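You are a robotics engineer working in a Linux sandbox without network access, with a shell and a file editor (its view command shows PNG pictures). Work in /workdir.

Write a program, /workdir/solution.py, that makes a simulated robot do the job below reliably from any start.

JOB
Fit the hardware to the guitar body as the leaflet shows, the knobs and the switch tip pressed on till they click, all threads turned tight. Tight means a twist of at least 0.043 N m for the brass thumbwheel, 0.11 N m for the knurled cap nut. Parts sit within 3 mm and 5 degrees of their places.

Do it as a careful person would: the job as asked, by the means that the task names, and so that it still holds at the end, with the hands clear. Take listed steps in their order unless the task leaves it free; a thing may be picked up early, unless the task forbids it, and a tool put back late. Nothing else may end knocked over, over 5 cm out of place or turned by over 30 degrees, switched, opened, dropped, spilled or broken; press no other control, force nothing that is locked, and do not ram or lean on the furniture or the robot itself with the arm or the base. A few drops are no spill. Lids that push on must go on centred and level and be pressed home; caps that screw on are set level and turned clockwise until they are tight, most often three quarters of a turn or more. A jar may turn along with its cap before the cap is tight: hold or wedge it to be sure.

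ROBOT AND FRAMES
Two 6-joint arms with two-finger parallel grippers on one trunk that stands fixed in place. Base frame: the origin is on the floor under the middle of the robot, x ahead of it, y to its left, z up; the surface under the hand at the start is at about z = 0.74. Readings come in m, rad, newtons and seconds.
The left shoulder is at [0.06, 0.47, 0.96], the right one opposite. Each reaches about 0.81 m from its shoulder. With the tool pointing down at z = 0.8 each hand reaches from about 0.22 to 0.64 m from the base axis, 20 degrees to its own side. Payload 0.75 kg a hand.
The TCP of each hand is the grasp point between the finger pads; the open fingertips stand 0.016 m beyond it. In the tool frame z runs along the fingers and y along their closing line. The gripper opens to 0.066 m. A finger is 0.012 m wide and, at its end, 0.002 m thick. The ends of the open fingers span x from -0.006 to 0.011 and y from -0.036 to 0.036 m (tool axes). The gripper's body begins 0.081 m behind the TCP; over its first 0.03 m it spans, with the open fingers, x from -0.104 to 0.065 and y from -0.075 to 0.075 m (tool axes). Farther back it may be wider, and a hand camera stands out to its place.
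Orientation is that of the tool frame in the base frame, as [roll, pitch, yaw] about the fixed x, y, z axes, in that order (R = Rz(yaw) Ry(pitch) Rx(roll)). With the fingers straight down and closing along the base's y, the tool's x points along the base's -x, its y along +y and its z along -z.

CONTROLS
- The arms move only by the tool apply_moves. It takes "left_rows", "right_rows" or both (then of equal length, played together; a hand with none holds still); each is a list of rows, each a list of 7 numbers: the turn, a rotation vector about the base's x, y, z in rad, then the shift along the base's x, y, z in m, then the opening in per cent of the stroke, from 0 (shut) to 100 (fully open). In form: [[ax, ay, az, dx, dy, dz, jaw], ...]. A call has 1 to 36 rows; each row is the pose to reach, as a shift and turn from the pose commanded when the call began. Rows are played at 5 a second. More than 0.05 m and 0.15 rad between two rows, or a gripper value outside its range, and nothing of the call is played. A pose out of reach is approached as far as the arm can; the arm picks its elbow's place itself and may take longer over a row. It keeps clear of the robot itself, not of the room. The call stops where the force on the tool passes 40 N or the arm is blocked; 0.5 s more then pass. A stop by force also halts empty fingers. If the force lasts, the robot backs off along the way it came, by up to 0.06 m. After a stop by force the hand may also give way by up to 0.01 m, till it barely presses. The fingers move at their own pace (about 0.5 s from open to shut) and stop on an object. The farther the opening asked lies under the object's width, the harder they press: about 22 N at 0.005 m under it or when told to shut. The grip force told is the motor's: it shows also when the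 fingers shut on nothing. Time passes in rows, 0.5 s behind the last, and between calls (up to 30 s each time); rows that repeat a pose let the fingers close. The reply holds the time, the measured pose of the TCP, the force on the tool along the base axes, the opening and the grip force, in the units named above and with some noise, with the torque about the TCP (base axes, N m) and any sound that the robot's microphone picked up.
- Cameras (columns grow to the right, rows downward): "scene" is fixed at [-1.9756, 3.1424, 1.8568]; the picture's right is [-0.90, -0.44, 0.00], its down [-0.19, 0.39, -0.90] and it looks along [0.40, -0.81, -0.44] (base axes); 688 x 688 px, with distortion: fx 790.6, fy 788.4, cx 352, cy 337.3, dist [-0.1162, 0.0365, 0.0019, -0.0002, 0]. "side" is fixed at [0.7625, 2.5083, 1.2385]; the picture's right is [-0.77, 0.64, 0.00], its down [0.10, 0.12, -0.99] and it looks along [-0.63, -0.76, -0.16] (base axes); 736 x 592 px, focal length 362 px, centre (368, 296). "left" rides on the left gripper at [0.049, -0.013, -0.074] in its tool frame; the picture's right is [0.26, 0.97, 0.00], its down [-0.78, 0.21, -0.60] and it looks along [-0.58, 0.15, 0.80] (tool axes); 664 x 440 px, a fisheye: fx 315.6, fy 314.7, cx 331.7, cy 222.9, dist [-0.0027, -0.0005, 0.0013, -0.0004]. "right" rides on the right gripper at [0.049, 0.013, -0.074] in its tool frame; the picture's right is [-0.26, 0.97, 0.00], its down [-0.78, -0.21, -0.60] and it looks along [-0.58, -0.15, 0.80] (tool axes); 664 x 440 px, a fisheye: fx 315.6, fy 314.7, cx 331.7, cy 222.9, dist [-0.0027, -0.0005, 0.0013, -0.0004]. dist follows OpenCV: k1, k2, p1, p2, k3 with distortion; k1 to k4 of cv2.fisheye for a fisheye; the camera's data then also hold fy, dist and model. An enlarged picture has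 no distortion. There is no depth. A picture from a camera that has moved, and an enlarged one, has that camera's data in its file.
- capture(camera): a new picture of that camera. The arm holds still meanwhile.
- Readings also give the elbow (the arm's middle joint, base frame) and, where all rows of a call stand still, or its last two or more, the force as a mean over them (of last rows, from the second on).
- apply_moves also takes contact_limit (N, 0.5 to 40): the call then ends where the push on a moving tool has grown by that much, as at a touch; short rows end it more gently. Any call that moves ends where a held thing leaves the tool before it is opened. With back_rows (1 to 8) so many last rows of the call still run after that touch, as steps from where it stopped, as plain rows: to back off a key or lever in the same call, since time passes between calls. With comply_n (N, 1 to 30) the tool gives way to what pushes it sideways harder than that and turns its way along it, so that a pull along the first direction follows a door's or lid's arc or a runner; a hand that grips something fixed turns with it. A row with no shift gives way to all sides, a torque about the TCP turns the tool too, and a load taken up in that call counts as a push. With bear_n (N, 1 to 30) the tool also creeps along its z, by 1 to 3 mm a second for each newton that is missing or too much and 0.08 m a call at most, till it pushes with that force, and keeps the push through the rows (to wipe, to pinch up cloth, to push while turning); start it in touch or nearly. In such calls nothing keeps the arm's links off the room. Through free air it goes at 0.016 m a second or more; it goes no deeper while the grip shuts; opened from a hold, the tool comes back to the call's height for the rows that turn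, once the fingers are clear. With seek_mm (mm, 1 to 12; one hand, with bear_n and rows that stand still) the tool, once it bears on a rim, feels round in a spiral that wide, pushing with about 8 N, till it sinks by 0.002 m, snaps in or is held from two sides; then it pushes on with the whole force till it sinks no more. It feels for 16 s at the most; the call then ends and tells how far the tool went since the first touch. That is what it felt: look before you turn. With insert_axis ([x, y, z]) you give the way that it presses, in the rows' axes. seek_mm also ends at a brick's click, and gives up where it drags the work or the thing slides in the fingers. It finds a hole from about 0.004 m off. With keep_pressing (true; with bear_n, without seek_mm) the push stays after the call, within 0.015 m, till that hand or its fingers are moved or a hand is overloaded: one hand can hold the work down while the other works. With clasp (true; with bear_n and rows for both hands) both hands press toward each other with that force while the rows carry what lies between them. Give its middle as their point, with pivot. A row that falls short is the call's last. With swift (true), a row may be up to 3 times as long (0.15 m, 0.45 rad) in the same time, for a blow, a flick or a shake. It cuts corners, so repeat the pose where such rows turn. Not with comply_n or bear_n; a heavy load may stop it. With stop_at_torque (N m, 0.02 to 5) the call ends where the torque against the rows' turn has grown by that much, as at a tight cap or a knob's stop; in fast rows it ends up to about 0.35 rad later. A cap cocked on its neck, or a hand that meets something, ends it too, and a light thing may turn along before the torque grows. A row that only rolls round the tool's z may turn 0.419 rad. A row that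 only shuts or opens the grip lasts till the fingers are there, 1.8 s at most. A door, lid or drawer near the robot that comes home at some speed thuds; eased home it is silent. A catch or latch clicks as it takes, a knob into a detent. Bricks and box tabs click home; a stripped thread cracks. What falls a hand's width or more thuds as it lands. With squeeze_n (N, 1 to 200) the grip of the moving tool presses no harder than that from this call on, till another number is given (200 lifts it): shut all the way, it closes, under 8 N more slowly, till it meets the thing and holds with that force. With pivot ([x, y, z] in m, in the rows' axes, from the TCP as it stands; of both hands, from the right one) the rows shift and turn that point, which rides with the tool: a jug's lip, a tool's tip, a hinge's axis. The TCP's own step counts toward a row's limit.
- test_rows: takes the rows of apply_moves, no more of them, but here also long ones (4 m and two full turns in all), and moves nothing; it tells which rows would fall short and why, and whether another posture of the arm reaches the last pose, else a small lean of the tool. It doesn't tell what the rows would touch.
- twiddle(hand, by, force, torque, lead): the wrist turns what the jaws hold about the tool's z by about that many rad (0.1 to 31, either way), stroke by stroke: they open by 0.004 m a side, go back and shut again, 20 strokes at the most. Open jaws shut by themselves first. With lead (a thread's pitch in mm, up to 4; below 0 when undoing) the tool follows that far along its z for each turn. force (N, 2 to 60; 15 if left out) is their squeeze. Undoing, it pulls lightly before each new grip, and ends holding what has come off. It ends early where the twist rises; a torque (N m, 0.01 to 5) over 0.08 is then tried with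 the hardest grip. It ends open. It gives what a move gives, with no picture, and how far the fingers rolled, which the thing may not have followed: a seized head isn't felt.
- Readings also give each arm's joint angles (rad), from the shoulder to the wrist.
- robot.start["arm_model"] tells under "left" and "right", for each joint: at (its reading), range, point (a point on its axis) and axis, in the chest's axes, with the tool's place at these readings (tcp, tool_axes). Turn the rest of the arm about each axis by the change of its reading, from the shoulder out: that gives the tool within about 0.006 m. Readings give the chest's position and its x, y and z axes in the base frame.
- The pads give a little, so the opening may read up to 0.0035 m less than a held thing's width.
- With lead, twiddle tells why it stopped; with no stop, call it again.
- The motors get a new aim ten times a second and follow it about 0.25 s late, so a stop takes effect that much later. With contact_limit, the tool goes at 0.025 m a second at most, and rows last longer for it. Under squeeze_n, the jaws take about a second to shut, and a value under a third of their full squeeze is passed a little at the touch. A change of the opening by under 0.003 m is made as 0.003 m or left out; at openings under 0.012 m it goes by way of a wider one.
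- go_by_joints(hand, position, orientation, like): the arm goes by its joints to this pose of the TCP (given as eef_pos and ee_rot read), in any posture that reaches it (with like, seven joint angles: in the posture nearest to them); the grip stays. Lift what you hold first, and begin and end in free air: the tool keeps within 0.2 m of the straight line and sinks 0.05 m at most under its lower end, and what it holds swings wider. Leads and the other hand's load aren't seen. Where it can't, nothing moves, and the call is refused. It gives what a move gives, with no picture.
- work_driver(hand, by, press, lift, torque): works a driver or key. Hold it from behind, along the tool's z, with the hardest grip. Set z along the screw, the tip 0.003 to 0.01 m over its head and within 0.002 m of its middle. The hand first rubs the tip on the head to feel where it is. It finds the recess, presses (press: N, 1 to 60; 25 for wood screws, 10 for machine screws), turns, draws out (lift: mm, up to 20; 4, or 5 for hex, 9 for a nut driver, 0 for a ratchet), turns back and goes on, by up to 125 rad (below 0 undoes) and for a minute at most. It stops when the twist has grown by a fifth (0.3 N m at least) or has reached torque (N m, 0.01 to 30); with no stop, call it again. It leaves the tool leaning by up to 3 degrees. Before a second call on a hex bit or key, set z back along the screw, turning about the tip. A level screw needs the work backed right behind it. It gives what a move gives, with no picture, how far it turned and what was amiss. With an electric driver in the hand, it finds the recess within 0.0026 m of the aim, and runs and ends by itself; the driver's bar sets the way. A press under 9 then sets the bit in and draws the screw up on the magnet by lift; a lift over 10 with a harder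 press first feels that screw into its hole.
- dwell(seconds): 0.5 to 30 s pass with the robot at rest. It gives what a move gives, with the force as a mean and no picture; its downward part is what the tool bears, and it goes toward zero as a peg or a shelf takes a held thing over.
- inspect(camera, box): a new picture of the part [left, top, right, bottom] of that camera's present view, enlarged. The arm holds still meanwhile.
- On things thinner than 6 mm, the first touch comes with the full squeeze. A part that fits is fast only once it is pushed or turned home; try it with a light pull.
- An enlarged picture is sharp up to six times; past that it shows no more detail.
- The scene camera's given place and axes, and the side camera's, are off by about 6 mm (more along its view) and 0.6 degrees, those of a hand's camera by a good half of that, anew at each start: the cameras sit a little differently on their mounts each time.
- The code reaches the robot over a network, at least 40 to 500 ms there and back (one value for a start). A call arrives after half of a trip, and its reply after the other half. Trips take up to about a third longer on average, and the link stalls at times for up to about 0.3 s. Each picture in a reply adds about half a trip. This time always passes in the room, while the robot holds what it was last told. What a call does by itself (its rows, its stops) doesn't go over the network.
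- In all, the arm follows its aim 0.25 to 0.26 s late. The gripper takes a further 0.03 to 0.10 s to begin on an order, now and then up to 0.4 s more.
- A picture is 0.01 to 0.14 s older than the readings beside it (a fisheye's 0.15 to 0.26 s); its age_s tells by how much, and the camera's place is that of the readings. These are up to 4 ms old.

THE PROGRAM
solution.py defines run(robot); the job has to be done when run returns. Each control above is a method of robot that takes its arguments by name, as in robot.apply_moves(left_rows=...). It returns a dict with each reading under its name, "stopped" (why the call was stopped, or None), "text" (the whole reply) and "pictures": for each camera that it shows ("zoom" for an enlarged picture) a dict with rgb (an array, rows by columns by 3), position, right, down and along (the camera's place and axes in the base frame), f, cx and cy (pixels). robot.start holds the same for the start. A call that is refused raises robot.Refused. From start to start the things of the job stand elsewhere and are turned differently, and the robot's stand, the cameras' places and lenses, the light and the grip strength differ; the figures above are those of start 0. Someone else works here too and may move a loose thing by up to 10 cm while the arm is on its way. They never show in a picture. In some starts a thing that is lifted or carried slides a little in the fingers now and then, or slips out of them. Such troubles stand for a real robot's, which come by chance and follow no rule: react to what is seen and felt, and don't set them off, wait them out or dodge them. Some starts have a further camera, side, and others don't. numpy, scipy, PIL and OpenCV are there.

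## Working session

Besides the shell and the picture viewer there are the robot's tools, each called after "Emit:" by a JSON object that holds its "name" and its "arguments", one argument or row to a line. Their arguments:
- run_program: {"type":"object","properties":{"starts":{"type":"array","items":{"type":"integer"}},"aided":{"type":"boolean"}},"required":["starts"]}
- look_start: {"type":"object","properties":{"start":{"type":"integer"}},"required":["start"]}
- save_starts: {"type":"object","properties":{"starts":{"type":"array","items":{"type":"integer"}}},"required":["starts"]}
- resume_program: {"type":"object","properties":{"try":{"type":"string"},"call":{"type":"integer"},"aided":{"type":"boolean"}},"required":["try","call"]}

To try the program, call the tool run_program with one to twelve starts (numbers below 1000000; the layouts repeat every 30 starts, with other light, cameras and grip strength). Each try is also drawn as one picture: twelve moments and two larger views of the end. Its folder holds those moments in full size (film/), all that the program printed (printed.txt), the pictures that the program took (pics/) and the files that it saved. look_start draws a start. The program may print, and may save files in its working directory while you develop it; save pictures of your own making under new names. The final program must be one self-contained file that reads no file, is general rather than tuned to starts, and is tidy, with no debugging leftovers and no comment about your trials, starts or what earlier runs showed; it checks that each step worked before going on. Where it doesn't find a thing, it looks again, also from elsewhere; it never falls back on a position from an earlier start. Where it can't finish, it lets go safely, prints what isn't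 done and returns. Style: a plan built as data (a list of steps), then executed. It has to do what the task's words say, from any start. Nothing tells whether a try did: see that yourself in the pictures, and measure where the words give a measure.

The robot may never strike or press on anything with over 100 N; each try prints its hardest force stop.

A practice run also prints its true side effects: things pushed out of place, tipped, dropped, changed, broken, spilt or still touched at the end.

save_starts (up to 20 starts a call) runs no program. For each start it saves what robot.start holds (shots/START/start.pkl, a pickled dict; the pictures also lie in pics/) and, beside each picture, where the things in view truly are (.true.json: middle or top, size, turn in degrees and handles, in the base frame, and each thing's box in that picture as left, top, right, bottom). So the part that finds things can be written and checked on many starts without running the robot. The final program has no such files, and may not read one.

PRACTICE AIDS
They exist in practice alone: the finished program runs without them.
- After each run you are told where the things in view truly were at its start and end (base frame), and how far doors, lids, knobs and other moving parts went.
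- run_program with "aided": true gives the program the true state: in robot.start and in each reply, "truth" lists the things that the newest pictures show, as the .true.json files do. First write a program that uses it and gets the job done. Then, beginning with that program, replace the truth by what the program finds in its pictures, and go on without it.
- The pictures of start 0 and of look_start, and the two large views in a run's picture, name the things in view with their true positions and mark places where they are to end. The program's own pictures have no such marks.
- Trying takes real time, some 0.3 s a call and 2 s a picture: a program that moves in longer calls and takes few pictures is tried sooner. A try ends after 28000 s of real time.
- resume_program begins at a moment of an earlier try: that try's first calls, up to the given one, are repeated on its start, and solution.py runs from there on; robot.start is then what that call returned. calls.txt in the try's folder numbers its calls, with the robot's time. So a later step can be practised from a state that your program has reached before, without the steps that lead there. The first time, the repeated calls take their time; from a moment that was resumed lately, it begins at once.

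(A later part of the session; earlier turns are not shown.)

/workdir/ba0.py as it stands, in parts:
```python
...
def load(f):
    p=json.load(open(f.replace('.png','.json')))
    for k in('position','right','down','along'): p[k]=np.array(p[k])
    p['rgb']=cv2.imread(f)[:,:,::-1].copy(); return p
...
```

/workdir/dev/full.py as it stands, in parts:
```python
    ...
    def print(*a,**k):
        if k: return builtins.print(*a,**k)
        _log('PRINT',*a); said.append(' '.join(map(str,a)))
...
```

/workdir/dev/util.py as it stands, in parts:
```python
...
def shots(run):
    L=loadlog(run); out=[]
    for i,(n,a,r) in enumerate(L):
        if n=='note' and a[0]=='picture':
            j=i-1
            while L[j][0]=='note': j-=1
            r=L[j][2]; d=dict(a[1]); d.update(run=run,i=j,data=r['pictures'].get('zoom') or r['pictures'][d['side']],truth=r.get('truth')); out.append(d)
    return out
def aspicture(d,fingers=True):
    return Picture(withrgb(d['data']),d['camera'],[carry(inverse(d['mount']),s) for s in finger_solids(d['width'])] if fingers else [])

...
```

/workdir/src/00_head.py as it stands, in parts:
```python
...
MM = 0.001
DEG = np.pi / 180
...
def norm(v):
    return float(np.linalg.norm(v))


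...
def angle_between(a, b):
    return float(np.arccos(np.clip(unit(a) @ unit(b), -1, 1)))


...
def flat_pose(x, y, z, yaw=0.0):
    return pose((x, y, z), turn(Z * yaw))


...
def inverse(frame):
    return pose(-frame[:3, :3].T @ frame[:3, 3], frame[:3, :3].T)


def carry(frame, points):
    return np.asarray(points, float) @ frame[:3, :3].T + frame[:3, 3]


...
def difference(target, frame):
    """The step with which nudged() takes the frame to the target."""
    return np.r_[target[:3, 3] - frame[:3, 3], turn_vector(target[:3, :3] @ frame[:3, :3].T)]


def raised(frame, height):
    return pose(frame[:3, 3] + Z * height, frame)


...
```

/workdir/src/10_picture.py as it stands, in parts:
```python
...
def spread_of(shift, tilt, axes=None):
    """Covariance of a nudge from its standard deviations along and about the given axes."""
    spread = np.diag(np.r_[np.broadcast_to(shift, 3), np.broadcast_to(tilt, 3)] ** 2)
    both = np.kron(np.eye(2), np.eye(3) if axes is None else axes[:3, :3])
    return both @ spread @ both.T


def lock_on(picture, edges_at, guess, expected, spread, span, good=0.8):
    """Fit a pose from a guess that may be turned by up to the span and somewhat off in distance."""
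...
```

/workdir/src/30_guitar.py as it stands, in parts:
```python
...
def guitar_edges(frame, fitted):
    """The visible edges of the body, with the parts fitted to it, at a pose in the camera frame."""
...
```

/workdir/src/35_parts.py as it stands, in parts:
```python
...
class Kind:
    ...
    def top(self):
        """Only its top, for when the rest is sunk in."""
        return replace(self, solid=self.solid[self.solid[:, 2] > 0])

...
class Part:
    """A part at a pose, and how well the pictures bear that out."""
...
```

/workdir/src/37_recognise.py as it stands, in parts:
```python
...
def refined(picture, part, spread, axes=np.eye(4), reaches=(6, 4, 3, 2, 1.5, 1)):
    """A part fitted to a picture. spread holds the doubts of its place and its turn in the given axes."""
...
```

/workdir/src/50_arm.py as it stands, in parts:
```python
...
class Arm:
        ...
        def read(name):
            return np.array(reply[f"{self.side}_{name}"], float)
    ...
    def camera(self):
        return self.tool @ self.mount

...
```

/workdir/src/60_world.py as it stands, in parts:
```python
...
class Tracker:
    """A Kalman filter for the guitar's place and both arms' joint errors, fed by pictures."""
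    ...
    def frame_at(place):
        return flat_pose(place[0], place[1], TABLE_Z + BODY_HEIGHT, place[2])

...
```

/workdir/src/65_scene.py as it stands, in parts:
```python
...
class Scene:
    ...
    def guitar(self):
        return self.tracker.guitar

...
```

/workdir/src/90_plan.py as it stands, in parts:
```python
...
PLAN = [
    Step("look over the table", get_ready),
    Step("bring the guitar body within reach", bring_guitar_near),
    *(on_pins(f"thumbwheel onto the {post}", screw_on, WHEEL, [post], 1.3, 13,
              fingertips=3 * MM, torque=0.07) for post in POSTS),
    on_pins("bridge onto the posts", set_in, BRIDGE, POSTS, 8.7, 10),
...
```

```bash
cd /workdir && cat src/55_chart.py src/65_scene.py src/70_grasp.py
```

```text
# ---------------------------------------------------------------- the table from above

CELL = 2 * MM
GRID_X, GRID_Y = np.meshgrid(np.arange(0.12, 0.92, CELL), np.arange(-0.74, 0.74, CELL), indexing="ij")
GRID_CORNER = np.array([GRID_X[0, 0], GRID_Y[0, 0]])
CORNERS = np.array([(1, 1), (-1, 1), (-1, -1), (1, -1)])
BOARD_OUTLINE = CORNERS * (72, 58) * MM
BOARD_HEIGHT = 10 * MM
IN_ZONE = (abs(GRID_Y) < 0.62) & (GRID_X > 0.16) & (GRID_X < 0.9)


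def cells_of(points):
    """Row and column of the cells under points, kept within the grid."""
    index = np.round((np.asarray(points)[..., :2] - GRID_CORNER) / CELL).astype(int)
    return tuple(np.moveaxis(np.clip(index, 0, np.array(GRID_X.shape) - 1), -1, 0))


def painted(layer, polygon, value=1, corner=GRID_CORNER):
    """Fill a polygon on a layer whose first cell lies at the corner."""
    points = np.round((polygon[:, 1::-1] - corner[::-1]) / CELL * 16).astype(np.int32)
    return cv2.fillPoly(layer, [points], value, shift=4)


def footprint(polygon, margin=0.0):
    return grown(painted(np.zeros(GRID_X.shape, np.uint8), polygon), margin) > 0


def grown(layer, margin):
    size = 2 * int(round(margin / CELL)) + 1
    return cv2.dilate(layer, cv2.getStructuringElement(cv2.MORPH_ELLIPSE, (size, size)))


def shadow(solid):
    """The outline of a convex solid from above."""
    return solid[cv2.convexHull(np.float32(solid[:, :2]), returnPoints=False).ravel(), :2]


def placed(outline, frame):
    return outline @ frame[:2, :2].T + frame[:2, 3]


class Chart:
    """How much of each colour pictures show at each cell, at the heights given for the cells."""

    def __init__(self, pictures, heights):
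        points = np.stack(np.broadcast_arrays(GRID_X, GRID_Y, heights), -1).reshape(-1, 3)
        total = np.zeros(GRID_X.shape, np.float32)
        self.shares = {colour: total.copy() for colour in COLOURS}
        for picture in pictures:
            seen, pixels = picture.sight(points)
            distance = np.linalg.norm(points - picture.camera[:3, 3], axis=1)
            weight = np.float32(seen * (0.3 / distance) ** 6).reshape(total.shape)
            total += weight
            smooth = cv2.GaussianBlur(picture.image, (0, 0), 0.7)
            for colour, share in colour_shares(smooth, picture.cloth).items():
                self.shares[colour] += weight * picture.colours(pixels.reshape(*total.shape, 2), share)
        self.seen = total > 0.01
        for share in self.shares.values():
            share *= self.seen / (total + 1e-9)

    def matches(self, colours, outline, yaws, free, gap, stride=1, seen=0.8):
        """Places on free cells where colours fill an outline and end there: rows of merit, x, y, yaw."""
        layer = np.dstack([sum(self.shares[colour] for colour in colours), np.float32(self.seen)])
        blur = max(3, int(np.ptp(outline, axis=0).min() / 3 / CELL))
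        likely = free & (cv2.blur(layer[..., 0], (blur, blur)) > 0.3)
        centres = np.argwhere(likely[::stride, ::stride])[:30000] * stride
        if not len(centres):
            return np.zeros((0, 4))
        count = int((np.linalg.norm(outline, axis=1).max() + gap) / CELL) + 5
        inside = painted(np.zeros((2 * count + 1,) * 2, np.uint8), outline, 1, np.full(2, -count * CELL))
        probes = [np.argwhere(mask) - count
                  for mask in (inside, grown(inside, gap + 6 * MM) - grown(inside, gap))]
        probes = [np.random.default_rng(0).permutation(cells)[:160 * stride] for cells in probes]
        merits = []
        for yaw in yaws:
            means = []
            for cells, least in zip(probes, (seen, seen / 2)):
                spots = np.float32(centres[:, None] + placed(cells, flat_pose(0, 0, 0, yaw)))
                share, known = cv2.remap(layer, spots[..., 1], spots[..., 0], cv2.INTER_NEAREST).mean(1).T
                means.append(share / np.maximum(known, least))
            merits.append(means[0] - means[1])
        rows = np.c_[np.max(merits, 0), GRID_CORNER + CELL * centres, np.take(yaws, np.argmax(merits, 0))]
        return rows[np.argsort(-rows[:, 0])]

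    def parts(self, floor, free, shallow):
        """The parts on the free cells, big ones first. Black ones are looked for on shallow cells only."""
        found, free = [], free.copy()
        for kinds in LOOKALIKES:
            cells = free & shallow if kinds[0].colours == ["black"] else free
            rows = [(*row, kind) for kind in kinds for row in self.matches(
                kind.colours, shadow(kind.solid), [0] if kind.round else around(60)[:30], cells,
                kind.height / 5)]
            for merit, x, y, yaw, kind in sorted(rows, key=lambda row: -row[0]):
                if merit > (0.3 if kind.round else 0.5) and free[cells_of((x, y))]:
                    part = Part(kind, flat_pose(x, y, floor[cells_of((x, y))], yaw), merit)
                    if kind.crest:
                        yellow = self.shares["gold"] + self.shares["board"] + self.shares["cream"]
                        saddles = yellow[footprint(shadow(part.solid))].mean()
                        part.kind = BRIDGE if saddles > 0.15 else TAILPIECE
                    found.append(part)
                    free &= ~footprint(shadow(part.solid), 3 * MM + kind.height / 3)
        return found

    def foreign(self, known):
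        """The cells of things that are too big or too far out to be parts, apart from known ones."""
        strange = np.uint8((self.shares["cloth"] < 0.3) & ~known)
        strange = cv2.morphologyEx(strange, cv2.MORPH_OPEN, np.ones((7, 7), np.uint8))
        _, labels, sizes, _ = cv2.connectedComponentsWithStats(strange)
        big = sizes[labels, cv2.CC_STAT_AREA] * CELL ** 2 > 0.015
        return (strange > 0) & (big | np.isin(labels, labels[~IN_ZONE]))


# ---------------------------------------------------------------- what lies where

PEGS = np.array([(x, y, 0) for x in (-45, 0, 45) for y in (-30, 0, 30) if x or y]) * MM
PEG_RADIUS, PEG_HEIGHT = 7 * MM, 6 * MM
NEAR_DECK = (GRID_X < 0.22) & (abs(GRID_Y) < 0.35)     # the deck on which the arms stand
DECK_Z = 0.845


def cylinder(foot, radius, height):
    return np.vstack([circle(foot + Z * z, radius, around(12)) for z in (0, height)])


class Scene:
    """The guitar with its fitted parts, the peg board, the loose parts and what else is in the way."""

    def __init__(self, tracker):
        self.tracker = tracker
        self.board = None
        self.loose = []
        self.foreign = np.zeros(GRID_X.shape, bool)

    @property
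    def guitar(self):
        return self.tracker.guitar

    def floor(self):
        """The height at each cell of what a part would rest on."""
        floor = np.full(GRID_X.shape, TABLE_Z)
        if self.board is not None:
            floor[footprint(placed(BOARD_OUTLINE, self.board))] = TABLE_Z + BOARD_HEIGHT
        floor[footprint(placed(BODY_OUTLINE, self.guitar))] = TABLE_Z + BODY_HEIGHT
        return floor - self.cavities(-2 * MM) * CAVITY_DEPTH

    def cavities(self, margin):
        return np.any([footprint(placed(place[:2] + (CAVITY_HALF + margin) * CORNERS, self.guitar))
                       for place in CAVITIES.values()], 0)

    def pegs(self):
        return [] if self.board is None else list(carry(raised(self.board, BOARD_HEIGHT), PEGS))

    def fixtures(self):
        """Convex solids of all that stands on the guitar."""
        solids = [cylinder(pin.place, pin.base_radius, pin.base_height) for pin in PINS.values()]
        solids += [solid for pin in PINS.values() for solid in pin_solids(pin)]
        return [carry(self.guitar, solid) for solid in solids + [part.envelope for part in self.tracker.fitted]]

    def heights(self, without=None):
        """The height at each cell of the highest thing there."""
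        heights = self.floor()
        solids = [part.envelope for part in self.loose if part is not without] + self.fixtures()
        solids += [cylinder(peg, PEG_RADIUS, PEG_HEIGHT) for peg in self.pegs()]
        for solid in sorted(solids, key=lambda solid: solid[:, 2].max()):
            painted(heights, shadow(solid), solid[:, 2].max())
        return np.maximum(heights, self.foreign * np.where(NEAR_DECK, DECK_Z, TABLE_Z + 0.3))

    def floors_at(self, part):
        """The heights that a part near this place may rest on, the likeliest first."""
        floor = self.floor()
        under = footprint(shadow(part.solid), 2 * MM)
        floors = [floor[cells_of(part.middle)], *np.unique(floor[under])]
        for peg in self.pegs():
            if norm((peg - part.middle)[:2]) < PEG_RADIUS + part.kind.half_length:
                floors.insert(0 if part.kind is WHEEL else len(floors), peg[2] + PEG_HEIGHT)
        floors += [solid[:, 2].max() for solid in self.fixtures() if (footprint(shadow(solid)) & under).any()][:1]
        return list(dict.fromkeys(floors))

    def update(self, pictures, complete=False):
        """Take in wide pictures. Complete ones show the whole table."""
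        body = footprint(placed(BODY_OUTLINE, self.guitar))
        chart = Chart(pictures, TABLE_Z + BOARD_HEIGHT + body * BODY_HEIGHT)
        for merit, x, y, yaw in chart.matches(["board"], BOARD_OUTLINE, around(120)[:60],
                                              IN_ZONE & ~body, 2 * MM, 2, 0.9)[:1]:
            if merit > 0.7:
                self.board = flat_pose(x, y, TABLE_Z, yaw)
        floor = self.floor()
        if complete:
            self.foreign = chart.foreign(grown(np.uint8(floor > TABLE_Z), 20 * MM) > 0)
        free = IN_ZONE & ~(body & (grown(np.uint8(~body), 18 * MM) > 0))
        free &= grown(np.uint8(self.foreign), 8 * MM) == 0
        for solid in self.fixtures():
            free &= ~footprint(shadow(solid), 9 * MM)
        found = chart.parts(floor, free, ~self.cavities(12 * MM))
        unseen = grown(np.uint8(~chart.seen), 8 * MM)
        self.loose = found + [old for old in self.loose if unseen[cells_of(old.middle)] and all(
            norm((old.middle - new.middle)[:2]) > old.kind.half_length + 5 * MM for new in found)]


# ---------------------------------------------------------------- choosing grasps

HOVER = 28 * MM
LEANS = np.array([-37, -25, -15, -8, 0, 8, 15, 22, 29, 36, 43, 50]) * DEG
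FINGERTIP_CORNERS = np.array([(-1, 0, 15), (9, 0, 15)]) * MM
FINGER_BACK = np.array([10.3, 0, 8]) * MM
RAKE_OPENING, RAKE_WAY = 6 * MM, 55 * MM


@dataclass
class Grasp:
    """A lean, an azimuth relative to the part's heading and an offset along it toward the wrist."""
    lean: float
    twist: float
    offset: float = 0.0
    pad_x: float = PAD_X

    def askew(self, part):
        """By how much the closing fingers will turn the part."""
        return 0.0 if part.kind.round and not part.lying else wrap(2 * self.twist) / 2

    def opening(self, part):
        return part.width + 14 * MM + 0.03 * abs(self.askew(part))

    def pinch(self, part):
        along = turn(Z * (part.heading + self.twist - self.askew(part))) @ X
        return part.middle - self.offset * along

    def tool(self, part):
        point, bottom = self.pinch(part), part.solid[:, 2].min()
        if part.lying:
            tips = max(bottom + 1.2 * MM, point[2] - 6 * MM)
        else:
            tips = point[2] - part.kind.middle[2] + part.kind.grip_height
            point[2] = tips + 4 * MM
        tool = leaning(point, self.lean, part.heading + self.twist) @ pose((-self.pad_x, 0, -FINGER_TIP))
        return tool @ pose(Z * (carry(tool, FINGERTIP_CORNERS)[:, 2].min() - tips) / np.cos(self.lean))

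    def held(self, part, tool):
        """The part in the frame of a tool that has shut on it, and so centred it and turned it square."""
        held = part.seen_from(inverse(tool))
        pinch = carry(inverse(tool), self.pinch(part))
        if part.kind.round:
            square = turn_onto(held.frame[:3, 2], held.frame[:3, 2] * (1, 0, 1))
        else:
            across = held.frame[:3, 2 if part.lying else 1]
            square = turn_onto(across, Y * np.sign(across[1]))
        return held.seen_from(pose(pinch * (1, 0, 1), square) @ pose(-pinch))


def grasps_of(part):
    """All grasps of a part, each with a cost that is the higher the less sure it is."""
    if part.kind.round:
        shapes = [(twist, 0, 0) for twist in ((0, np.pi) if part.lying else around(24))]
        shapes += [(end + skew * DEG, 0, 1) for end in (0, np.pi) for skew in (15, -15)] * part.lying
    else:
        shapes = [(end + skew * DEG, offset * MM, offset / 15 + abs(skew) / 12)
                  for end in (0, np.pi) for skew in (0, 15, -15, 30, -30, 42, -42) for offset in (0, 8, 19, 30)]
    return [(cost + abs(lean) * (2 if lean > 0 else 2.5), Grasp(lean, twist, offset))
            for twist, offset, cost in shapes for lean in LEANS]


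class Room:
    """The heights of the things on the table, for trying out poses of a hand."""

    def __init__(self, heights):
        self.heights = np.float32(heights)
        self.for_fingers = grown(self.heights, 2 * MM)
        self.for_body = grown(self.heights, 10 * MM) + 6 * MM

    def crowding(self, tool, *widths):
        """How many points of the fingers would touch something; infinite if the gripper's body would."""
        body = carry(tool, BODY_POINTS)
        if (body[:, 2] < self.for_body[cells_of(body)]).any():
            return np.inf
        fingers = carry(tool, np.vstack([finger_points(width) for width in widths]))
        return np.clip((self.for_fingers[cells_of(fingers)] - fingers[:, 2]) / (3 * MM), 0, 1).sum()

    def grasps(self, arm, part, failed=(), wanted=lambda grasp: True):
        """The grasps of a part that an arm may reach, best first. failed holds tool poses to shun."""
        ranked = []
        for cost, grasp in grasps_of(part):
            tool = grasp.tool(part) if wanted(grasp) else None
            if tool is not None and arm.spare_reach(tool) > 2 * MM:
                cost += 0.06 * self.crowding(tool, part.width, grasp.opening(part))
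                cost += 0.15 * abs(wrap(part.heading + grasp.twist - arm.bearing(part.middle)))
                cost += 0.6 * np.clip(1 - arm.spare_reach(tool) / (12 * MM), 0, 1)
                cost += sum(0.8 for other in failed if norm(difference(other, tool) * (25, 25, 0, 1, 1, 1)) < 0.6)
                ranked.append((cost, grasp))
        return (grasp for cost, grasp in sorted(ranked, key=lambda pair: pair[0])
                if cost < np.inf and arm.reaches(grasp.tool(part)))

    def spins(self, arm, held, seat):
        """The turns about a seat's upright at which an arm can put a held part there, best first."""
        ranked = []
        for spin in around(24 if held.kind.round else 2):
            tool = seat @ flat_pose(0, 0, 0, spin) @ inverse(held.frame)
            if arm.spare_reach(raised(tool, 15 * MM)) > 6 * MM:
                width = 2 * held.kind.half_width
                cost = 0.2 * self.crowding(raised(tool, 2 * MM), width, width + 8 * MM)
                cost += abs(wrap(np.arctan2(-tool[0, 1], tool[1, 1]) - arm.bearing(seat[:3, 3])))
                ranked.append((cost, spin, tool))
        return (spin for cost, spin, tool in sorted(ranked, key=lambda entry: entry[0])
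                if cost < 4 and arm.reaches(tool))

    def spots(self, arm, kind, shunned):
        """Bare places, handy for an arm, where a part can be put down, best first."""
        bare = np.uint8((self.heights < TABLE_Z + MM) & ~shunned)
        space = cv2.distanceTransform(bare, cv2.DIST_L2, 5) * CELL - kind.half_length
        cost = np.hypot(GRID_X - 0.43, GRID_Y + 0.4 * arm.mirror) + 4 * np.maximum(0, 45 * MM - space)
        cost[space < 15 * MM] = np.inf
        for _ in range(6):
            cell = np.unravel_index(cost.argmin(), cost.shape)
            if cost[cell] < np.inf:
                yield np.array([GRID_X[cell], GRID_Y[cell], TABLE_Z])
            cost[np.hypot(GRID_X - GRID_X[cell], GRID_Y - GRID_Y[cell]) < 0.05] = np.inf

    def put_down(self, arm, held, lean, shunned):
        """A tool pose with the given lean that puts a held part on a bare place, or None."""
        def awkwardness(twist):
            part = held.seen_from(leaning((0, 0, 0), lean, twist))
            if held.kind.round:
                return 0.3 * abs(twist) + part.lying * abs(wrap(part.heading - np.pi))
            return 0.3 * abs(twist) + abs(wrap(2 * part.heading)) / 2

        for spot in self.spots(arm, held.kind, shunned):
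            for twist in sorted(np.arange(-6, 7) * 0.4, key=awkwardness):
                rotation = (leaning(spot, lean, arm.bearing(spot) + twist) @ held.frame)[:3, :3]
                tool = held.kind.resting(spot, rotation, TABLE_Z) @ inverse(held.frame)
                tool = raised(tool, max(0, TABLE_Z + MM - carry(tool, FINGERTIP_CORNERS)[:, 2].min()))
                if self.crowding(tool, 2 * held.kind.half_width + 10 * MM) < 1 and arm.reaches(tool, 8 * MM):
                    return tool
        return None

    def rake(self, arm, part):
        """A tool pose with the backs of the fingertips on a part's far edge, to drag it nearer; or None."""
        for lean in LEANS[-4:]:
            for twist in (0, 0.25, -0.25):
                azimuth = arm.bearing(part.middle) + twist
                ahead, along = turn(Z * azimuth) @ X, part.frame[:3, 0] * (not part.kind.round)
                end = part.middle - along * np.copysign(0.8 * part.kind.half_length, along @ ahead)
                edge = end + ahead * part.width / 2 / max(0.5, norm(np.cross(along, ahead)), part.kind.round)
                tool = leaning((*edge[:2], part.solid[:, 2].max()), lean, azimuth) @ pose(-FINGER_BACK)
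                if arm.reaches(tool, 2 * MM) and all(
                        self.crowding(pose(-ahead * way) @ tool, RAKE_OPENING) < 3
                        for way in (0, RAKE_WAY / 2, RAKE_WAY)):
                    return tool
        return None


def righting_lean(part, grasp):
    """The lean at which a grasp puts a part down a quarter turn nearer to upright, if it can."""
    if not part.kind.round or part.tilt < 50 * DEG:
        return None
    swing = np.sign(np.cos(grasp.twist)) if part.lying else -np.sign(grasp.lean)
    lean = np.clip(grasp.lean + swing * np.pi / 2, LEANS[0], LEANS[-1])
    return lean if abs(lean - grasp.lean) > 75 * DEG else None
```

```bash
cd /workdir && cat mk.sh lg.sh dev/full.py dev/util.py dev/rec.py; cat t38.py; ls runs
```

```text
#!/bin/sh
# ./mk.sh final | ./mk.sh [steps list] [state file]
cd /workdir
if [ "$1" = final ]; then cat src/*.py > solution.py; else
cat src/*.py dev/rec.py dev/full.py > solution.py
echo "STEPS=[$1]; RESUME='$2'.split()" >> solution.py; fi
python3 -m py_compile solution.py
#!/bin/sh
# lg.sh run from to  (call numbers)
awk -v a=$2 -v b=$3 '{n=substr($2,2)+0; if($2~/^#/ && n>=a && n<=b) print; else if($2!~/^#/) print}' /workdir/runs/$1/out.txt | grep -v -e 'grip [0-9][0-9] ' -e 'look_in_hand>' -e 'line_up>' -e 'fetch>' -e 'pick True' -e 'roll to -2.80' | sed 's/ T \[[^]]*\] w [0-9.]*  $//; s/stopped in row.*torque grew.*/TQ/; s/^ *[0-9.]* #/#/; s/  */ /g; s/; the commanded pose.*//' | cut -c1-${4:-220}

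# ======== dev wrapper ========
import sys as _sys, time as _time, traceback as _tb, os as _os
np.set_printoptions(suppress=True,linewidth=200,precision=1)
_NAMES={'thumbwheel':'brass thumbwheel','cap nut':'knurled cap nut','knob':'control knob','tailpiece':'stop tailpiece'}
_KINDS={k.name:k for ks in LOOKALIKES for k in ks}
_S=dict(robot=None,bench=None,depth=0,tag='',base=0)
def _clock():
    for _,_,r in _S['robot'].log[::-1]:
        if 'clock' in r: return r['clock']
def _ncalls(): return _S['base']+sum(l[0] not in('note','start') for l in _S['robot'].log)
def _log(*a): print('%6.1f #%d'%(_clock(),_ncalls()),'  '*_S['depth'],*a,file=_S['out'])
def _truth(name,near=None):
    name=_NAMES.get(name,name)
    for _,_,r in _S['robot'].log[::-1]:
        T=[t for t in r.get('truth',[]) if t['name']==name]
        if T: return min(T,key=lambda t:norm(np.array(t['centre'])-near)) if near is not None else T[0]
        if r.get('pictures') and name!='guitar body': return None
def _gtrue():
    G=_truth('guitar body')
    if G is None: return None
    return flat_pose(G['centre'][0],G['centre'][1],.782,np.radians(G['yaw']+90))@pose((.003,-.018,0))
def _pt(p,truth=True):
    if p is None: return 'None'
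    s='%s %s tilt %.0f head %.0f m%.2f'%(p.kind.name,p.middle*1000,np.degrees(p.tilt),np.degrees(p.heading),p.merit)
    t=truth and _truth(p.kind.name,p.middle)
    if t: s+=' | err %s ttilt %s tyaw %s'%((p.middle-t['centre'])*1000,t['tilt'],t['yaw'])
    return s
def _gr(g): return 'None' if g is None else 'lean %.0f twist %.0f off %.0f'%(np.degrees(g.lean),np.degrees(g.twist),g.offset*1000)
def _wrap(owner,name,after=None,before=None):
    old=owner[name] if isinstance(owner,dict) else getattr(owner,name)
    def new(*a,**k):
        if before is not None: _log(name+'>',before(*a,**k))
        tag=_S['tag']
        if name not in('move','settle','grip'): _S['tag']=name
        _S['depth']+=before is not None
        try: r=old(*a,**k)
        finally: _S['depth']-=before is not None; _S['tag']=tag
        if after is not None:
            try:
                s=after(r,*a,**k)
                if s is not None: _log(name,s)
            except Exception: _log('logerr',_tb.format_exc()[-300:])
        return r
    if isinstance(owner,dict): owner[name]=new
    else: setattr(owner,name,new)
def _arm(a):
    h=' '.join(l for l in a.reply['text'].splitlines() if 'heard' in l)
    return 'F %s T %s w %.1f %s %s'%(a.force,np.round(a.reply[a.side+'_torque'],2).tolist(),a.width*1000,a.reply['stopped'] or '',h)
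def _held(a): return 'None' if a.held is None else '%s rot %s m%.2f'%(a.held.frame[:3,3]*1000,np.degrees(turn_vector(turn_onto(-Z,a.held.frame[:3,2]))),a.held.merit)
def _rel(b,G):
    a=b.arm; s=''
    if a.held is not None and G is not None:
        p=a.held.seen_from(inverse(G)@a.tool); s=' held in G %s tilt %.1f yaw %.1f'%(p.middle*1000,np.degrees(p.tilt),np.degrees(yaw_of(p.frame)))
        t=_truth(p.kind.name,carry(G,p.middle)); Gt=_gtrue()
        if t and Gt is not None: s+=' true %s ttilt %s tyaw %.0f'%(carry(inverse(Gt),t['centre'])*1000,t['tilt'],t['yaw']-np.degrees(yaw_of(Gt)))
    return s
def _glance(G,b,*x):
    if G is None: return 'NONE'
    Gt=_gtrue(); d=difference(G,b.tracker.guitar)
    return '%s %s place %s %.1f'%(d[:3]*1000,np.degrees(d[3:]),b.tracker.place[:2]*1000,np.degrees(b.tracker.place[2]))+('' if Gt is None else ' true %s %.0f'%(Gt[:2,3]*1000,np.degrees(yaw_of(Gt))))+_rel(b,G)
def _seat(p,b,step):
    s='None' if p is None else 'off %s tilt %.1f m%.2f'%((p.frame[:3,3]-step.seat[:3,3])*1000,np.degrees(p.tilt),p.merit)
    t=_truth(step.kind.name,carry(b.tracker.guitar,step.seat[:3,3])); Gt=_gtrue()
    if t and Gt is not None: s+=' | true off %s foot %.0f tilt %s'%((carry(inverse(Gt),t['centre'])-step.seat[:3,3])[:2]*1000,(t['foot_top_z'][0]-.782)*1000,t['tilt'])
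    return s
_G=globals()
_QUIET=('','wide_picture','close_picture','park','use','survey','study_guitar','look_about','examine','search_guitar','let_go')
_wrap(Arm,'move',lambda r,a,*x,**k:None if _S['tag'] in _QUIET and not a.reply['stopped'] else 'miss %s z %.1f %s'%(r[:3]*1000,a.tool[2,3]*1000,_arm(a)))
_wrap(Arm,'grip',lambda r,a,w,*x,**k:None if w==STROKE else '%.0f -> %s'%(w*1000,_arm(a)))
_wrap(Bench,'examine',lambda r,b,g,gr:_pt(r),lambda b,g,gr:_pt(g,False)+' '+_gr(gr))
_wrap(Bench,'pick',lambda r,b,p,g:str(r),lambda b,p,g:b.arm.side+' '+p.kind.name+' '+_gr(g))
_wrap(Bench,'look_in_hand',lambda r,b:_held(b.arm),lambda b:_held(b.arm))
_wrap(Bench,'glance_at_guitar',_glance)
_wrap(Tracker,'observe',lambda r,t,a,p,*x:None if r is not None else 'failed')
for _n in('search_guitar','study_guitar','survey','look_about','put_down','restage','rake'): _wrap(Bench,_n,None,lambda b,*a,**k:'')
for _n in('wide_picture','close_picture','park','let_go'): _wrap(Bench,_n)
_wrap(Scene,'update',lambda r,s,*a,**k:'; '.join('%s %.0f %.0f m%.2f'%(p.kind.name,*(p.middle[:2]*1000),p.merit) for p in s.loose))
for _n in('fetch','line_up','insert','start_thread','clear_the_way','recover'): _wrap(_G,_n,None,lambda *a:'')
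_wrap(_G,'turn_tight',lambda r,*a:str(r),lambda *a:'')
_wrap(_G,'push_till_click',lambda r,*a:str(r),lambda *a:'')
_wrap(_G,'depth_in',lambda r,a,t:'%.1f'%(r*1000))
_wrap(_G,'rub',lambda r,a,t,radii,*x,**k:'%s off %s %s'%(np.array(radii)*1000,difference(a.tool,t)[:3]*1000,_arm(a)))
_wrap(_G,'roll',lambda r,a,j,ang,pace,**k:'to %.2f at %.2f z %.1f %s'%(ang,a.joints[5],a.tool[2,3]*1000,_arm(a)))
_wrap(_G,'look_at_seat',_seat)
_oldpicture=Arm.picture
def _picture(a,data):
    _S['robot'].note('picture',dict(camera=a.camera,tool=a.tool,mount=a.mount,width=a.width,side=a.side,tag=_S['tag'],cloth=a.cloth,held=a.held and _dp(a.held),
        place=_S['bench'] and _S['bench'].tracker.place.copy(),fitted=_S['bench'] and [_dp(p) for p in _S['bench'].tracker.fitted],call=_ncalls()))
    return _oldpicture(a,data)
Arm.picture=_picture
def _dp(p): return (p.kind.name,p.frame,p.merit)
def _lp(d): return Part(_KINDS[d[0]],d[1],d[2])
def _save(b,i):
    _pk.dump(dict(call=_ncalls(),start=_S['start'],arm=b.arm and b.arm.side,
      arms={s:{k:getattr(a,k) for k in('errors','bias','jaw','command','mount','cloth')} for s,a in b.arms.items()},
      tr=dict(place=b.tracker.place,spread=b.tracker.spread),fitted=[_dp(p) for p in b.tracker.fitted],loose=[_dp(p) for p in b.scene.loose],
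      scene=dict(board=b.scene.board,foreign=b.scene.foreign),bench={k:getattr(b,k) for k in('failed_grasps','false_parts','kept_clear')}),open(f'state{i}.pkl','wb'))
def _restore(robot,path):
    s=_pk.load(open(path,'rb')); now=robot.start; S=_pk.loads(_pk.dumps(s['start']))
    for p in S['pictures'].values(): p['rgb']=np.zeros((440,664,3))
    robot.start=S; b=_Bench(robot); _S['start']=s['start']; _S['base']=s['call']
    for k,d in s['arms'].items(): b.arms[k].__dict__.update(d); b.arms[k].note(now); b.arms[k].heard=''
    b.arm=b.arms.get(s['arm']); b.tracker.__dict__.update(s['tr']); b.scene.__dict__.update(s['scene']); b.__dict__.update(s['bench'])
    b.tracker.fitted=[_lp(p) for p in s['fitted']]; b.scene.loose=[_lp(p) for p in s['loose']]
    return b
_Bench=Bench; _run=run; _carry_out=carry_out; _ALL=list(PLAN)
def carry_out(bench,step):
    i=[s is step for s in _ALL].index(True); _save(bench,i); _S['depth']=0; _log('==== STEP',i,step.title); _S['robot'].flush()
    return _carry_out(bench,step)
def run(robot):
    global Bench, PLAN, print
    robot=_S['robot']=Recorder(robot); _S['out']=open('out.txt','w',buffering=1); _S['start']=robot.log[0][2]
    import builtins; said=[]
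    def print(*a,**k):
        if k: return builtins.print(*a,**k)
        _log('PRINT',*a); said.append(' '.join(map(str,a)))
    def Bench(r):
        _S['bench']=_restore(r,RESUME[0]) if RESUME else _Bench(r); return _S['bench']
    PLAN=[_ALL[i] for i in STEPS] if STEPS else _ALL[int(RESUME[0].split('state')[-1][:-4]):] if RESUME else _ALL
    t0=_time.process_time()
    try: _run(robot)
    except Exception:
        _tb.print_exc(file=_S['out']); said.append('CRASH '+_tb.format_exc()[-250:])
    finally: robot.flush()
    builtins.print('; '.join(s for s in said if not s.startswith(('done','NOT')))[:300]+' | left %d'%sum(s.startswith('NOT') for s in said) or 'all done','| cpu %.0f rss %d'%(_time.process_time()-t0,__import__('resource').getrusage(0).ru_maxrss/1000))
def ticket(name):
    for i in range(99):
        try: _os.mkdir(f'/tmp/ticket_{name}_{i}'); return i
        except FileExistsError: pass
def overtighten(bench,step):
    arm=bench.arm; axis=carry(bench.tracker.guitar,np.r_[step.seat[:2,3],step.fingertips+FINGER_TIP]); arm.jaw=2*step.kind.half_width+11*MM
    arm.move(leaning(axis,0,arm.bearing(axis)),10*MM); roll(arm,arm.joints,-1.5,.4)
    tool=pose(axis,turn_onto(arm.tool[:3,2],-Z)@arm.tool[:3,:3]); arm.settle(tool,.7*MM,1*MM); q=arm.joints_for(tool,arm.joints); arm.jaw=0; arm.heard=''
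    arm.play([arm.aim(q,0)]*4); v=0
    for k in range(26):
        if k%3==0: arm.look(); _log('OT truth',_truth(step.kind.name,axis))
        v+=.04 if k<12 else .15
        arm.play([arm.aim(q+np.eye(6)[5]*v,0)]*3); _log('OT cmd %.2f at %.3f Tz %.3f'%(v,arm.joints[5]-q[5],arm.reply['right_torque'][2]),_arm(arm))
        if arm.heard: break
    bench.let_go(); arm.look(); _log('OT truth',_truth(step.kind.name,axis))
import pickle, json, glob, os, sys, time
for _f in sorted(glob.glob('/workdir/src/*.py')): exec(compile(open(_f).read(),_f,'exec'))
np.set_printoptions(suppress=True,linewidth=170,precision=3)
def loadlog(run):
    L=pickle.load(open(f'/workdir/runs/{run}/log.pkl','rb'))
    files={}
    for f in sorted(glob.glob(f'/workdir/runs/{run}/pics/*.png'),key=lambda f:int(os.path.basename(f).split('_')[0])):
        files.setdefault(f.split('_')[-1][:-4],[]).append(f)
    cnt={}
    for name,kw,r in L:
        for k,p in r.get('pictures',{}).items():
            i=cnt.get(k,0); cnt[k]=i+1
            if i<len(files.get(k,[])): p['file']=files[k][i]
    return L
def withrgb(p):
    p=dict(p); p['rgb']=cv2.imread(p['file'])[:,:,::-1]; return p
def campose(p): return pose(p['position'],Rotation.from_matrix(np.array([p['right'],p['down'],p['along']]).T).as_matrix())
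def readpose(r,h): return pose(r[h+'_eef_pos'],Rotation.from_euler('xyz',r[h+'_ee_rot']).as_matrix())
def overlay(pic,items=(),sc=1,rot=True,text=None,rad=14):
    im=cv2.resize(np.clip(pic.image[:,:,::-1],0,255).astype(np.uint8),None,fx=sc,fy=sc,interpolation=cv2.INTER_CUBIC if sc>1 else cv2.INTER_AREA)
    for uv,col in items:
        for u in uv:
            if np.abs(u).max()<5000: cv2.circle(im,tuple(np.round(((u+.5)*sc-.5)*16).astype(int).tolist()),rad,col,-1,cv2.LINE_AA,4)
    if rot: im=np.ascontiguousarray(im[::-1,::-1])
    if text: cv2.putText(im,text,(4,14),0,.45,(0,255,255),1,cv2.LINE_AA)
    return im
def edge_overlay(pic,edges,frame,**kw):
    keep,px,_=project_edges(pic,edges.seen_from(frame))
    return overlay(pic,[(px[keep],(0,255,0)),(px[~keep],(255,0,0))],**kw)
def sheet(ims,cols,out='/tmp/a.png'):
    h=max(i.shape[0] for i in ims);w=max(i.shape[1] for i in ims)
    ims=[cv2.copyMakeBorder(i,0,h-i.shape[0],0,w-i.shape[1],0) for i in ims]
    ims+=[np.zeros_like(ims[0])]*(-len(ims)%cols)
    cv2.imwrite(out,np.vstack([np.hstack(ims[i:i+cols]) for i in range(0,len(ims),cols)]))

def shots(run):
    L=loadlog(run); out=[]
    for i,(n,a,r) in enumerate(L):
        if n=='note' and a[0]=='picture':
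            j=i-1
            while L[j][0]=='note': j-=1
            r=L[j][2]; d=dict(a[1]); d.update(run=run,i=j,data=r['pictures'].get('zoom') or r['pictures'][d['side']],truth=r.get('truth')); out.append(d)
    return out
def aspicture(d,fingers=True):
    return Picture(withrgb(d['data']),d['camera'],[carry(inverse(d['mount']),s) for s in finger_solids(d['width'])] if fingers else [])

KINDS={k.name:k for ks in LOOKALIKES for k in ks}
def lp(d): return d and Part(KINDS[d[0]],d[1],d[2])
def shot(run,call):
    d=[s for s in shots(run) if s['call']==call][0]; p=aspicture(d); p.cloth=d['cloth']; return d,p
def part_overlay(p,part,**kw):
    f=inverse(p.camera)@part.frame
    return edge_overlay(p,part.kind.edges(f),f,**kw)
def restore(run,i):
    s=pickle.load(open(f'/workdir/runs/{run}/state{i}.pkl','rb'))
    S=s['start']
    for p in S['pictures'].values(): p['rgb']=np.zeros((440,664,3))
    class R: start=S; Refused=Exception
    b=Bench(R)
    for k,d in s['arms'].items(): b.arms[k].__dict__.update(d)
    b.arm=b.arms.get(s['arm']); b.tracker.__dict__.update(s['tr']); b.scene.__dict__.update(s['scene']); b.__dict__.update(s['bench'])
    b.tracker.fitted=[lp(p) for p in s['fitted']]; b.scene.loose=[lp(p) for p in s['loose']]
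    return b
def arm_at(b,L,s):
    a=b.arms[s['side']]; j=s['i']
    while 'right_eef_pos' not in L[j][2]: j-=1
    a.note(L[j][2]); a.mount=s['mount']; a.cloth=s['cloth']; return a
def gtrue(s):
    G=[t for t in s['truth'] or [] if t['name']=='guitar body']
    if G: G=G[0]; return flat_pose(G['centre'][0],G['centre'][1],.782,np.radians(G['yaw']+90))@pose((.003,-.018,0))
import pickle as _pk
class Recorder:
    def __init__(s,robot):
        s.r=robot; s.start=robot.start; s.Refused=robot.Refused; s.log=[]
        s.log.append(('start',{},s.slim(robot.start)))
    def slim(s,r):
        d={k:v for k,v in r.items() if k!='pictures'}
        d['pictures']={k:{a:b for a,b in v.items() if a!='rgb'} for k,v in r.get('pictures',{}).items()}
        return d
    def __getattr__(s,name):
        def call(**kw):
            try: r=getattr(s.r,name)(**kw)
            except s.Refused as e:
                s.log.append((name,kw,{'refused':str(e)})); raise
            s.log.append((name,kw,s.slim(r))); return r
        return call
    def note(s,*a): s.log.append(('note',a,{}))
    def flush(s): _pk.dump(s.log,open('log.pkl','wb'))

exec(open('dev/util.py').read())
np.set_printoptions(precision=1)
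ims=[]
for st,call,i in ((2,306,5),(10,290,5),(17,374,5),(6,562,12),(12,446,8),(20,634,10)):
    d,p=shot(f'020_start{st}',call); step=PLAN[i]; guitar=Tracker.frame_at(d['place'])
    shown = step.kind.top() if step.seat[2, 3] < 0 else step.kind
    doubt = ((0.4 * MM, 0.4 * MM, 2 * MM), np.array([1.5, 1.5, 0.7]) * DEG)
    fits=[refined(p, Part(shown, guitar @ raised(step.seat, lift * MM)), doubt, guitar) for lift in (0, 2.5, 5, 7.5)]
    for f in fits: print(st,difference(inverse(guitar)@f.frame,step.seat)[:3]*1000,'%.1f m%.2f'%(np.degrees(f.tilt),f.merit))
    ims.append(part_overlay(p,max(fits,key=lambda f:f.merit),sc=.6,rad=20))
for call in (597,633):
    s,p=shot('020_start20',call)
    if s['held']: p.blockers.append(carry(inverse(p.camera),lp(s['held']).seen_from(s['tool']).envelope))
    G=Tracker.frame_at(s['place']); f=inverse(p.camera)@G; fitted=[lp(x) for x in s['fitted']]
    fit=lock_on(p,lambda fr:guitar_edges(fr,fitted),f,f,spread_of(1.2*MM,.4*DEG),1.5*DEG)
    ims.append(edge_overlay(p,guitar_edges(fit.frame,fitted),fit.frame,sc=.6,rad=14,text='%d/%d'%(fit.matched,fit.missed)))
print([(x[0],x[1][:3,3]*1000) for x in s['fitted']])
sheet(ims,4)
003_start1
004_start0
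005_start0
006_start0
007_start0
007_start10
007_start2
007_start9
008_start0
008_start2
008_start5
008_start7
009_start0
010_start0
010_start1
010_start2
010_start20
010_start21
010_start7
011_start0
012_start0
013_start120
013_start150
013_start180
013_start210
013_start240
013_start30
013_start60
013_start90
014_start124
014_start154
014_start184
014_start34
014_start4
014_start64
014_start94
015_start124
015_start154
015_start184
015_start34
015_start4
015_start64
015_start94
016_start32
016_start37
016_start38
016_start40
016_start47
016_start51
016_start54
017_start1
018_start1
019_start0
019_start2
019_start21
019_start26
019_start29
019_start3
019_start4
019_start5
019_start7
019_start8
020_start10
020_start12
020_start13
020_start17
020_start2
020_start20
020_start21
020_start24
020_start3
020_start6
020_start7
020_start9
```

```bash
cd /workdir && nproc && cat > t40.py <<'EOF'
# dataset of seat checks
exec(open('dev/util.py').read())
from multiprocessing import Pool
def job(run):
    out=[]
    try: S=shots(run)
    except Exception as e: return out
    starts={i:pickle.load(open(f,'rb'))['call'] for f in glob.glob(f'runs/{run}/state*.pkl') for i in [int(f.split('state')[-1][:-4])]}
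    for k,d in enumerate(S):
        if d['tag']!='look_at_seat' or 'cloth' not in d: continue
        i=max(j for j,c in starts.items() if c<=d['call']); g=S[k-1]; step=PLAN[i]
        p=aspicture(g); G=Tracker.frame_at(d['place']); 
        p.blockers.append(carry(inverse(p.camera),Part(step.kind,G@step.seat).envelope))
        f=inverse(d['camera'])@G; fitted=[Part(s.kind,s.seat) for s in PLAN[2:i]]
        fit=lock_on(p,lambda fr:guitar_edges(fr,fitted),f,f,spread_of(1.0*MM,.35*DEG),1.5*DEG)
        T=[t for t in d['truth'] or [] if step.kind.name.split()[-1] in t['name']]
        seat=carry(G,step.seat[:3,3])
        t=min(T,key=lambda t:norm(np.array(t['centre'])-seat)) if T else None
        out.append(dict(run=run,i=i,d=d,guitar=d['camera']@fit.frame,share=fit.share,t=t))
    return out
runs=sorted(os.path.basename(r) for r in glob.glob('runs/019*')+glob.glob('runs/020*'))
with Pool(4) as P: R=sum(P.map(job,runs),[])
pickle.dump(R,open('seats.pkl','wb')); print(len(R))
EOF
time OMP_NUM_THREADS=1 python3 t40.py
```

```text
2
198
real	0m20.815s
user	0m38.951s
sys	0m0.606s
```

```bash
cd /workdir && cat > t41.py <<'EOF'
exec(open('dev/util.py').read())
from multiprocessing import Pool
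np.set_printoptions(precision=1)
R=pickle.load(open('seats.pkl','rb'))
def seatfit(p,step,guitar,seat):
    shown = step.kind.top() if seat[2, 3] < 0 else step.kind
    place=carry(guitar,seat[:3,3]); v=place-p.camera[:3,3]
    axes=flat_pose(0,0,0,np.arctan2(v[1],v[0]))
    doubt=((0.03*MM,0.8*MM,3*MM),np.array([0.5,0.5,0.5])*DEG)
    fits=[refined(p,Part(shown,guitar@raised(seat,lift*MM)),doubt,axes) for lift in (0,2.5,5,7.5)]
    return fits,np.degrees(angle_between(v,-Z))
def job(r):
    step=PLAN[r['i']]; p=aspicture(r['d']); p.cloth=r['d']['cloth']; G=r['guitar']
    out=[]
    for low in (0,4):
        seat=raised(step.seat,-low*MM) 
        fits,ang=seatfit(p,step,G,seat)
        f=max(fits,key=lambda f:f.merit)
        off=difference(inverse(G)@f.frame,seat)
        out.append((off[2]*1000,norm(off[:2])*1000,np.degrees(f.tilt),f.merit,ang))
    return out
with Pool(2) as P: O=P.map(job,R)
for i in range(2,13):
    rows=[(r,o) for r,o in zip(R,O) if r['i']==i]
    print(PLAN[i].title)
    print(' z   ',np.array([o[0][0] for r,o in rows]))
    print(' z-4 ',np.array([o[1][0] for r,o in rows]))
    print(' lat ',np.array([o[0][1] for r,o in rows]))
    print(' m*10',np.array([o[0][3]*10 for r,o in rows]).round().astype(int))
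    print(' ang ',np.array([o[0][4] for r,o in rows]).round().astype(int))
    print(' true',np.array([r['t']['centre'][2]*1000 if r['t'] else 0 for r,o in rows]).round().astype(int))
EOF
time OMP_NUM_THREADS=1 python3 t41.py
```

```text
thumbwheel onto the near post
 z    []
 z-4  []
 lat  []
 m*10 []
 ang  []
 true []
thumbwheel onto the far post
 z    [ 0.  -0.3  0.   0.9 -0.   0.   0.  -0.  -0.  -0.  -0.  -0.  -0.  -0.  -0.  -0.  -0.   0.  -0.   0.  -0.  -0.   0. ]
 z-4  [ 0.   3.6  0.   4.9 -0.   0.   0.  -0.  -0.  -0.  -0.  -0.  -0.  -0.  -0.  -0.  -0.   0.  -0.   0.  -0.  -0.  -0. ]
 lat  [0.  0.3 0.  0.1 0.  0.  0.  0.  0.  0.  0.  0.  0.  0.  0.  0.  0.  0.  0.  0.  0.  0.  0. ]
 m*10 [ 0 10  0 10  0  0  0  0  0  0  0  0  0  0  0  0  0  0  0  0  0  0  0]
 ang  [39 24 42 24 41 41 42 40 41 39 40 43 40 43 42 42 38 41 43 41 41 39 40]
 true [787 787 787 787 787 787 787 787 787 787 787 787 787 787 787 787 787 787 787 787 787 787 787]
bridge onto the posts
 z    [ 4.1  3.2 -2.5 -1.2  4.2 -2.7 -1.7  4.1  6.2 -1.7 -1.6  3.4  8.8  4.1 -1.7 -1.7  3.   4.6 -2.4]
 z-4  [ 7.9  0.7 -0.9  2.8  1.9  2.2  2.7 -0.8  4.3  1.4  1.6  7.2 -0.5  2.3  2.4  2.2  7.1 -0.4  2.2]
 lat  [0.6 0.7 0.4 0.1 0.6 0.3 0.2 0.7 0.9 0.2 0.1 0.5 0.7 1.4 0.6 0.2 0.3 0.9 0.1]
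 m*10 [ 2  0  0  0  0 -1 -1  0  0  2  1  0 -1  0  2  1 -1  0  1]
 ang  [24 22 23 27 24 27 25 23 21 23 24 24 22 25 29 27 26 23 25]
 true [747 747 747 747 747 747 747 747 747 747 789 747 747 747 747 747 747 747 747]
tailpiece onto the studs
 z    [ 5.7  5.5  5.6  0.5 -1.2  4.9  6.2  5.2  5.9  5.2 -0.1  6.9  1.1 -0.6  5.7 -0.6  2.5  4.5  5.9  8.6  4.4  5.1]
 z-4  [ 6.2  1.3  7.   1.9 -1.2  8.8  5.2  7.6  3.8  2.3  2.3  7.7  1.3  3.4  6.4  3.4  6.4 -0.  -0.8  2.   7.5  8.1]
 lat  [0.4 0.6 0.5 0.1 0.1 0.5 0.4 0.6 0.4 0.4 0.2 0.5 0.2 0.8 0.2 0.6 0.8 0.4 0.2 0.2 0.8 0. ]
 m*10 [2 2 3 1 0 2 2 3 2 2 1 2 0 8 3 8 2 2 1 0 2 2]
 ang  [29 28 31 30 44 29 28 29 26 31 42 31 44 32 28 34 29 29 25 45 28 27]
 true [747 747 747 747 747 747 747 747 747 747 794 747 747 794 747 794 747 747 747 747 747 747]
cap nut onto the near stud
 z    [-0.7  0.4 -0.5 -2.1  1.6  1.2  0.5  0.2 -0.7  1.8 -0.3 -0.4  1.   0.9  1.4 -0.8 -0.4  0.1 -2.7  0.6]
 z-4  [4.8 4.3 3.5 1.8 4.2 5.2 4.6 3.9 3.3 1.1 3.6 3.7 5.  5.  5.4 5.3 3.6 0.9 1.2 1.5]
 lat  [0.5 0.2 0.3 0.  0.2 0.5 0.1 0.1 0.  0.3 0.1 0.7 0.  0.6 0.4 0.  0.3 0.5 0.4 0.3]
 m*10 [4 4 3 4 3 2 4 8 2 1 4 4 5 4 4 3 4 2 2 3]
 ang  [19 17 15 18 15 15 17 19 18 14 20 20 18 18 20 17 21 14 32 18]
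 true [747 747 747 747 747 757 747 805 747 749 747 747   0 747   0   0 747 747 747 747]
cap nut onto the far stud
 z    [ 0.  -0.7  0.   0.  -0.  -0.   0.  -0.  -0.  -0.  -0.  -0.   0.  -0.  -0.  -0.   0.  -0.  -0. ]
 z-4  [ 0.   3.3  0.   0.  -0.  -0.   0.  -0.  -0.  -0.  -0.  -0.   0.   0.   0.  -0.  -0.  -0.  -0. ]
 lat  [0.  0.5 0.  0.  0.  0.  0.  0.  0.  0.  0.  0.  0.  0.  0.  0.  0.  0.  0. ]
 m*10 [0 8 0 0 0 0 0 0 0 0 0 0 0 0 0 0 0 0 0]
 ang  [41 24 43 44 44 40 40 41 42 43 42 45 45 39 39 42 45 42 40]
 true [805 805 805 805 805 805 805 805 805 805 805 805 805 805 805 805 805 805 805]
cream pickup into the neck cavity
 z    [-0.   0.  -0.   0.  -0.   0.   0.   2.  -0.  -0.  -3.9  0.   0.  -0.   0.   0.   0.  -0.   0. ]
 z-4  [-0.   0.  -0.   0.   0.   0.   0.   6.  -0.  -0.   0.1  0.   0.  -0.   0.   0.   0.   0.   0. ]
 lat  [0.  0.  0.  0.  0.  0.  0.  1.3 0.  0.  0.  0.  0.  0.  0.  0.  0.  0.  0. ]
 m*10 [ 0  0  0  0  0  0  0  9  0  0 14  0  0  0  0  0  0  0  0]
 ang  [56 54 56 56 55 56 55 17 56 56 20 56 56 55 57 55 56 55 57]
 true [753 753 753 753 753 753 753 781 753 753 781 753 753 753 753 753 753 753 753]
black pickup into the bridge cavity
 z    [-0. -0. -0. -0.  0. -0.  0.  0. -0. -0.  0.  0. -0. -0.  0. -0. -0.  0.]
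 z-4  [-0. -0. -0. -0.  0. -0.  0.  0. -0.  0.  0.  0. -0. -0.  0. -0. -0.  0.]
 lat  [0. 0. 0. 0. 0. 0. 0. 0. 0. 0. 0. 0. 0. 0. 0. 0. 0. 0.]
 m*10 [0 0 0 0 0 0 0 0 0 0 0 0 0 0 0 0 0 0]
 ang  [39 32 32 32 38 30 34 32 31 31 33 30 36 33 31 32 34 36]
 true [781 781 781 781 781 781 781 781 781 781 781 781 781 781 781 781 781 781]
knob onto the first shaft
 z    [-0.   0.6  0.  -0.  -0.  -0.  -0.  -0.  -0.   0.  -0.  -0.   0.  -0.7  0.  -0.  -0.  -0.  -0. ]
 z-4  [-0.   4.6  0.   0.  -0.  -0.  -0.  -0.  -0.   0.  -0.   0.  -0.   3.2  0.  -0.  -0.   0.  -0. ]
 lat  [0.  0.6 0.  0.  0.  0.  0.  0.  0.  0.  0.  0.  0.  0.4 0.  0.  0.  0.  0. ]
 m*10 [0 9 0 0 0 0 0 0 0 0 0 0 0 9 0 0 0 0 0]
 ang  [29 23 31 30 32 30 29 32 53 56 51 57 28 26 30 27 56 32 32]
 true [748 795   0 748 748 748 748 748 748 748 748 748 748 794 748 748 748 748 748]
knob onto the second shaft
 z    [ 0.  0.  0. -0. -0. -0. -0. -0. -0.  0.  0.  0. -0.  0.  0. -0.]
 z-4  [ 0.  0.  0. -0. -0.  0. -0. -0. -0.  0.  0.  0. -0.  0. -0. -0.]
 lat  [0. 0. 0. 0. 0. 0. 0. 0. 0. 0. 0. 0. 0. 0. 0. 0.]
 m*10 [0 0 0 0 0 0 0 0 0 0 0 0 0 0 0 0]
 ang  [10 11  9 10 33 10  6 15 14  8  6  6 15 12 11 11]
 true [794 794 794 794 794 794 794 794 794 794 794 794 794 794 794 794]
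switch tip onto the lever
 z    [-0.   0.2  0.   0.7 -0.   1.  -0.   0.8  0.   0.5  0.  -0.3  0.   0.9  0.   1.1  0.   1.  -0.   0.5 -0.1  0.  -0. ]
 z-4  [-0.   4.2  0.   4.5 -0.   5.  -0.   4.7  0.   4.5  0.   3.6  0.   4.9  0.   5.1  0.   4.9 -0.   4.5  3.8  0.   3.9]
 lat  [0.  0.1 0.  0.  0.  0.1 0.  0.2 0.  0.1 0.  0.  0.  0.1 0.  0.1 0.  0.3 0.  0.1 0.1 0.  0.1]
 m*10 [ 0 10  0 10  0 10  0 10  0  8  0 10  0 10  0  9  0 10  0 10 10  0  8]
 ang  [56 27 55 28 67 22 59 20 63 38 59 25 59 22 65 19 60 20 57  6 21 58 21]
 true [748 805 748 804   0 804 748 805 748 804   0 804 748 804   0 805   0 805 748 805 805 745 804]
real	0m18.791s
user	0m35.282s
sys	0m0.192s
```

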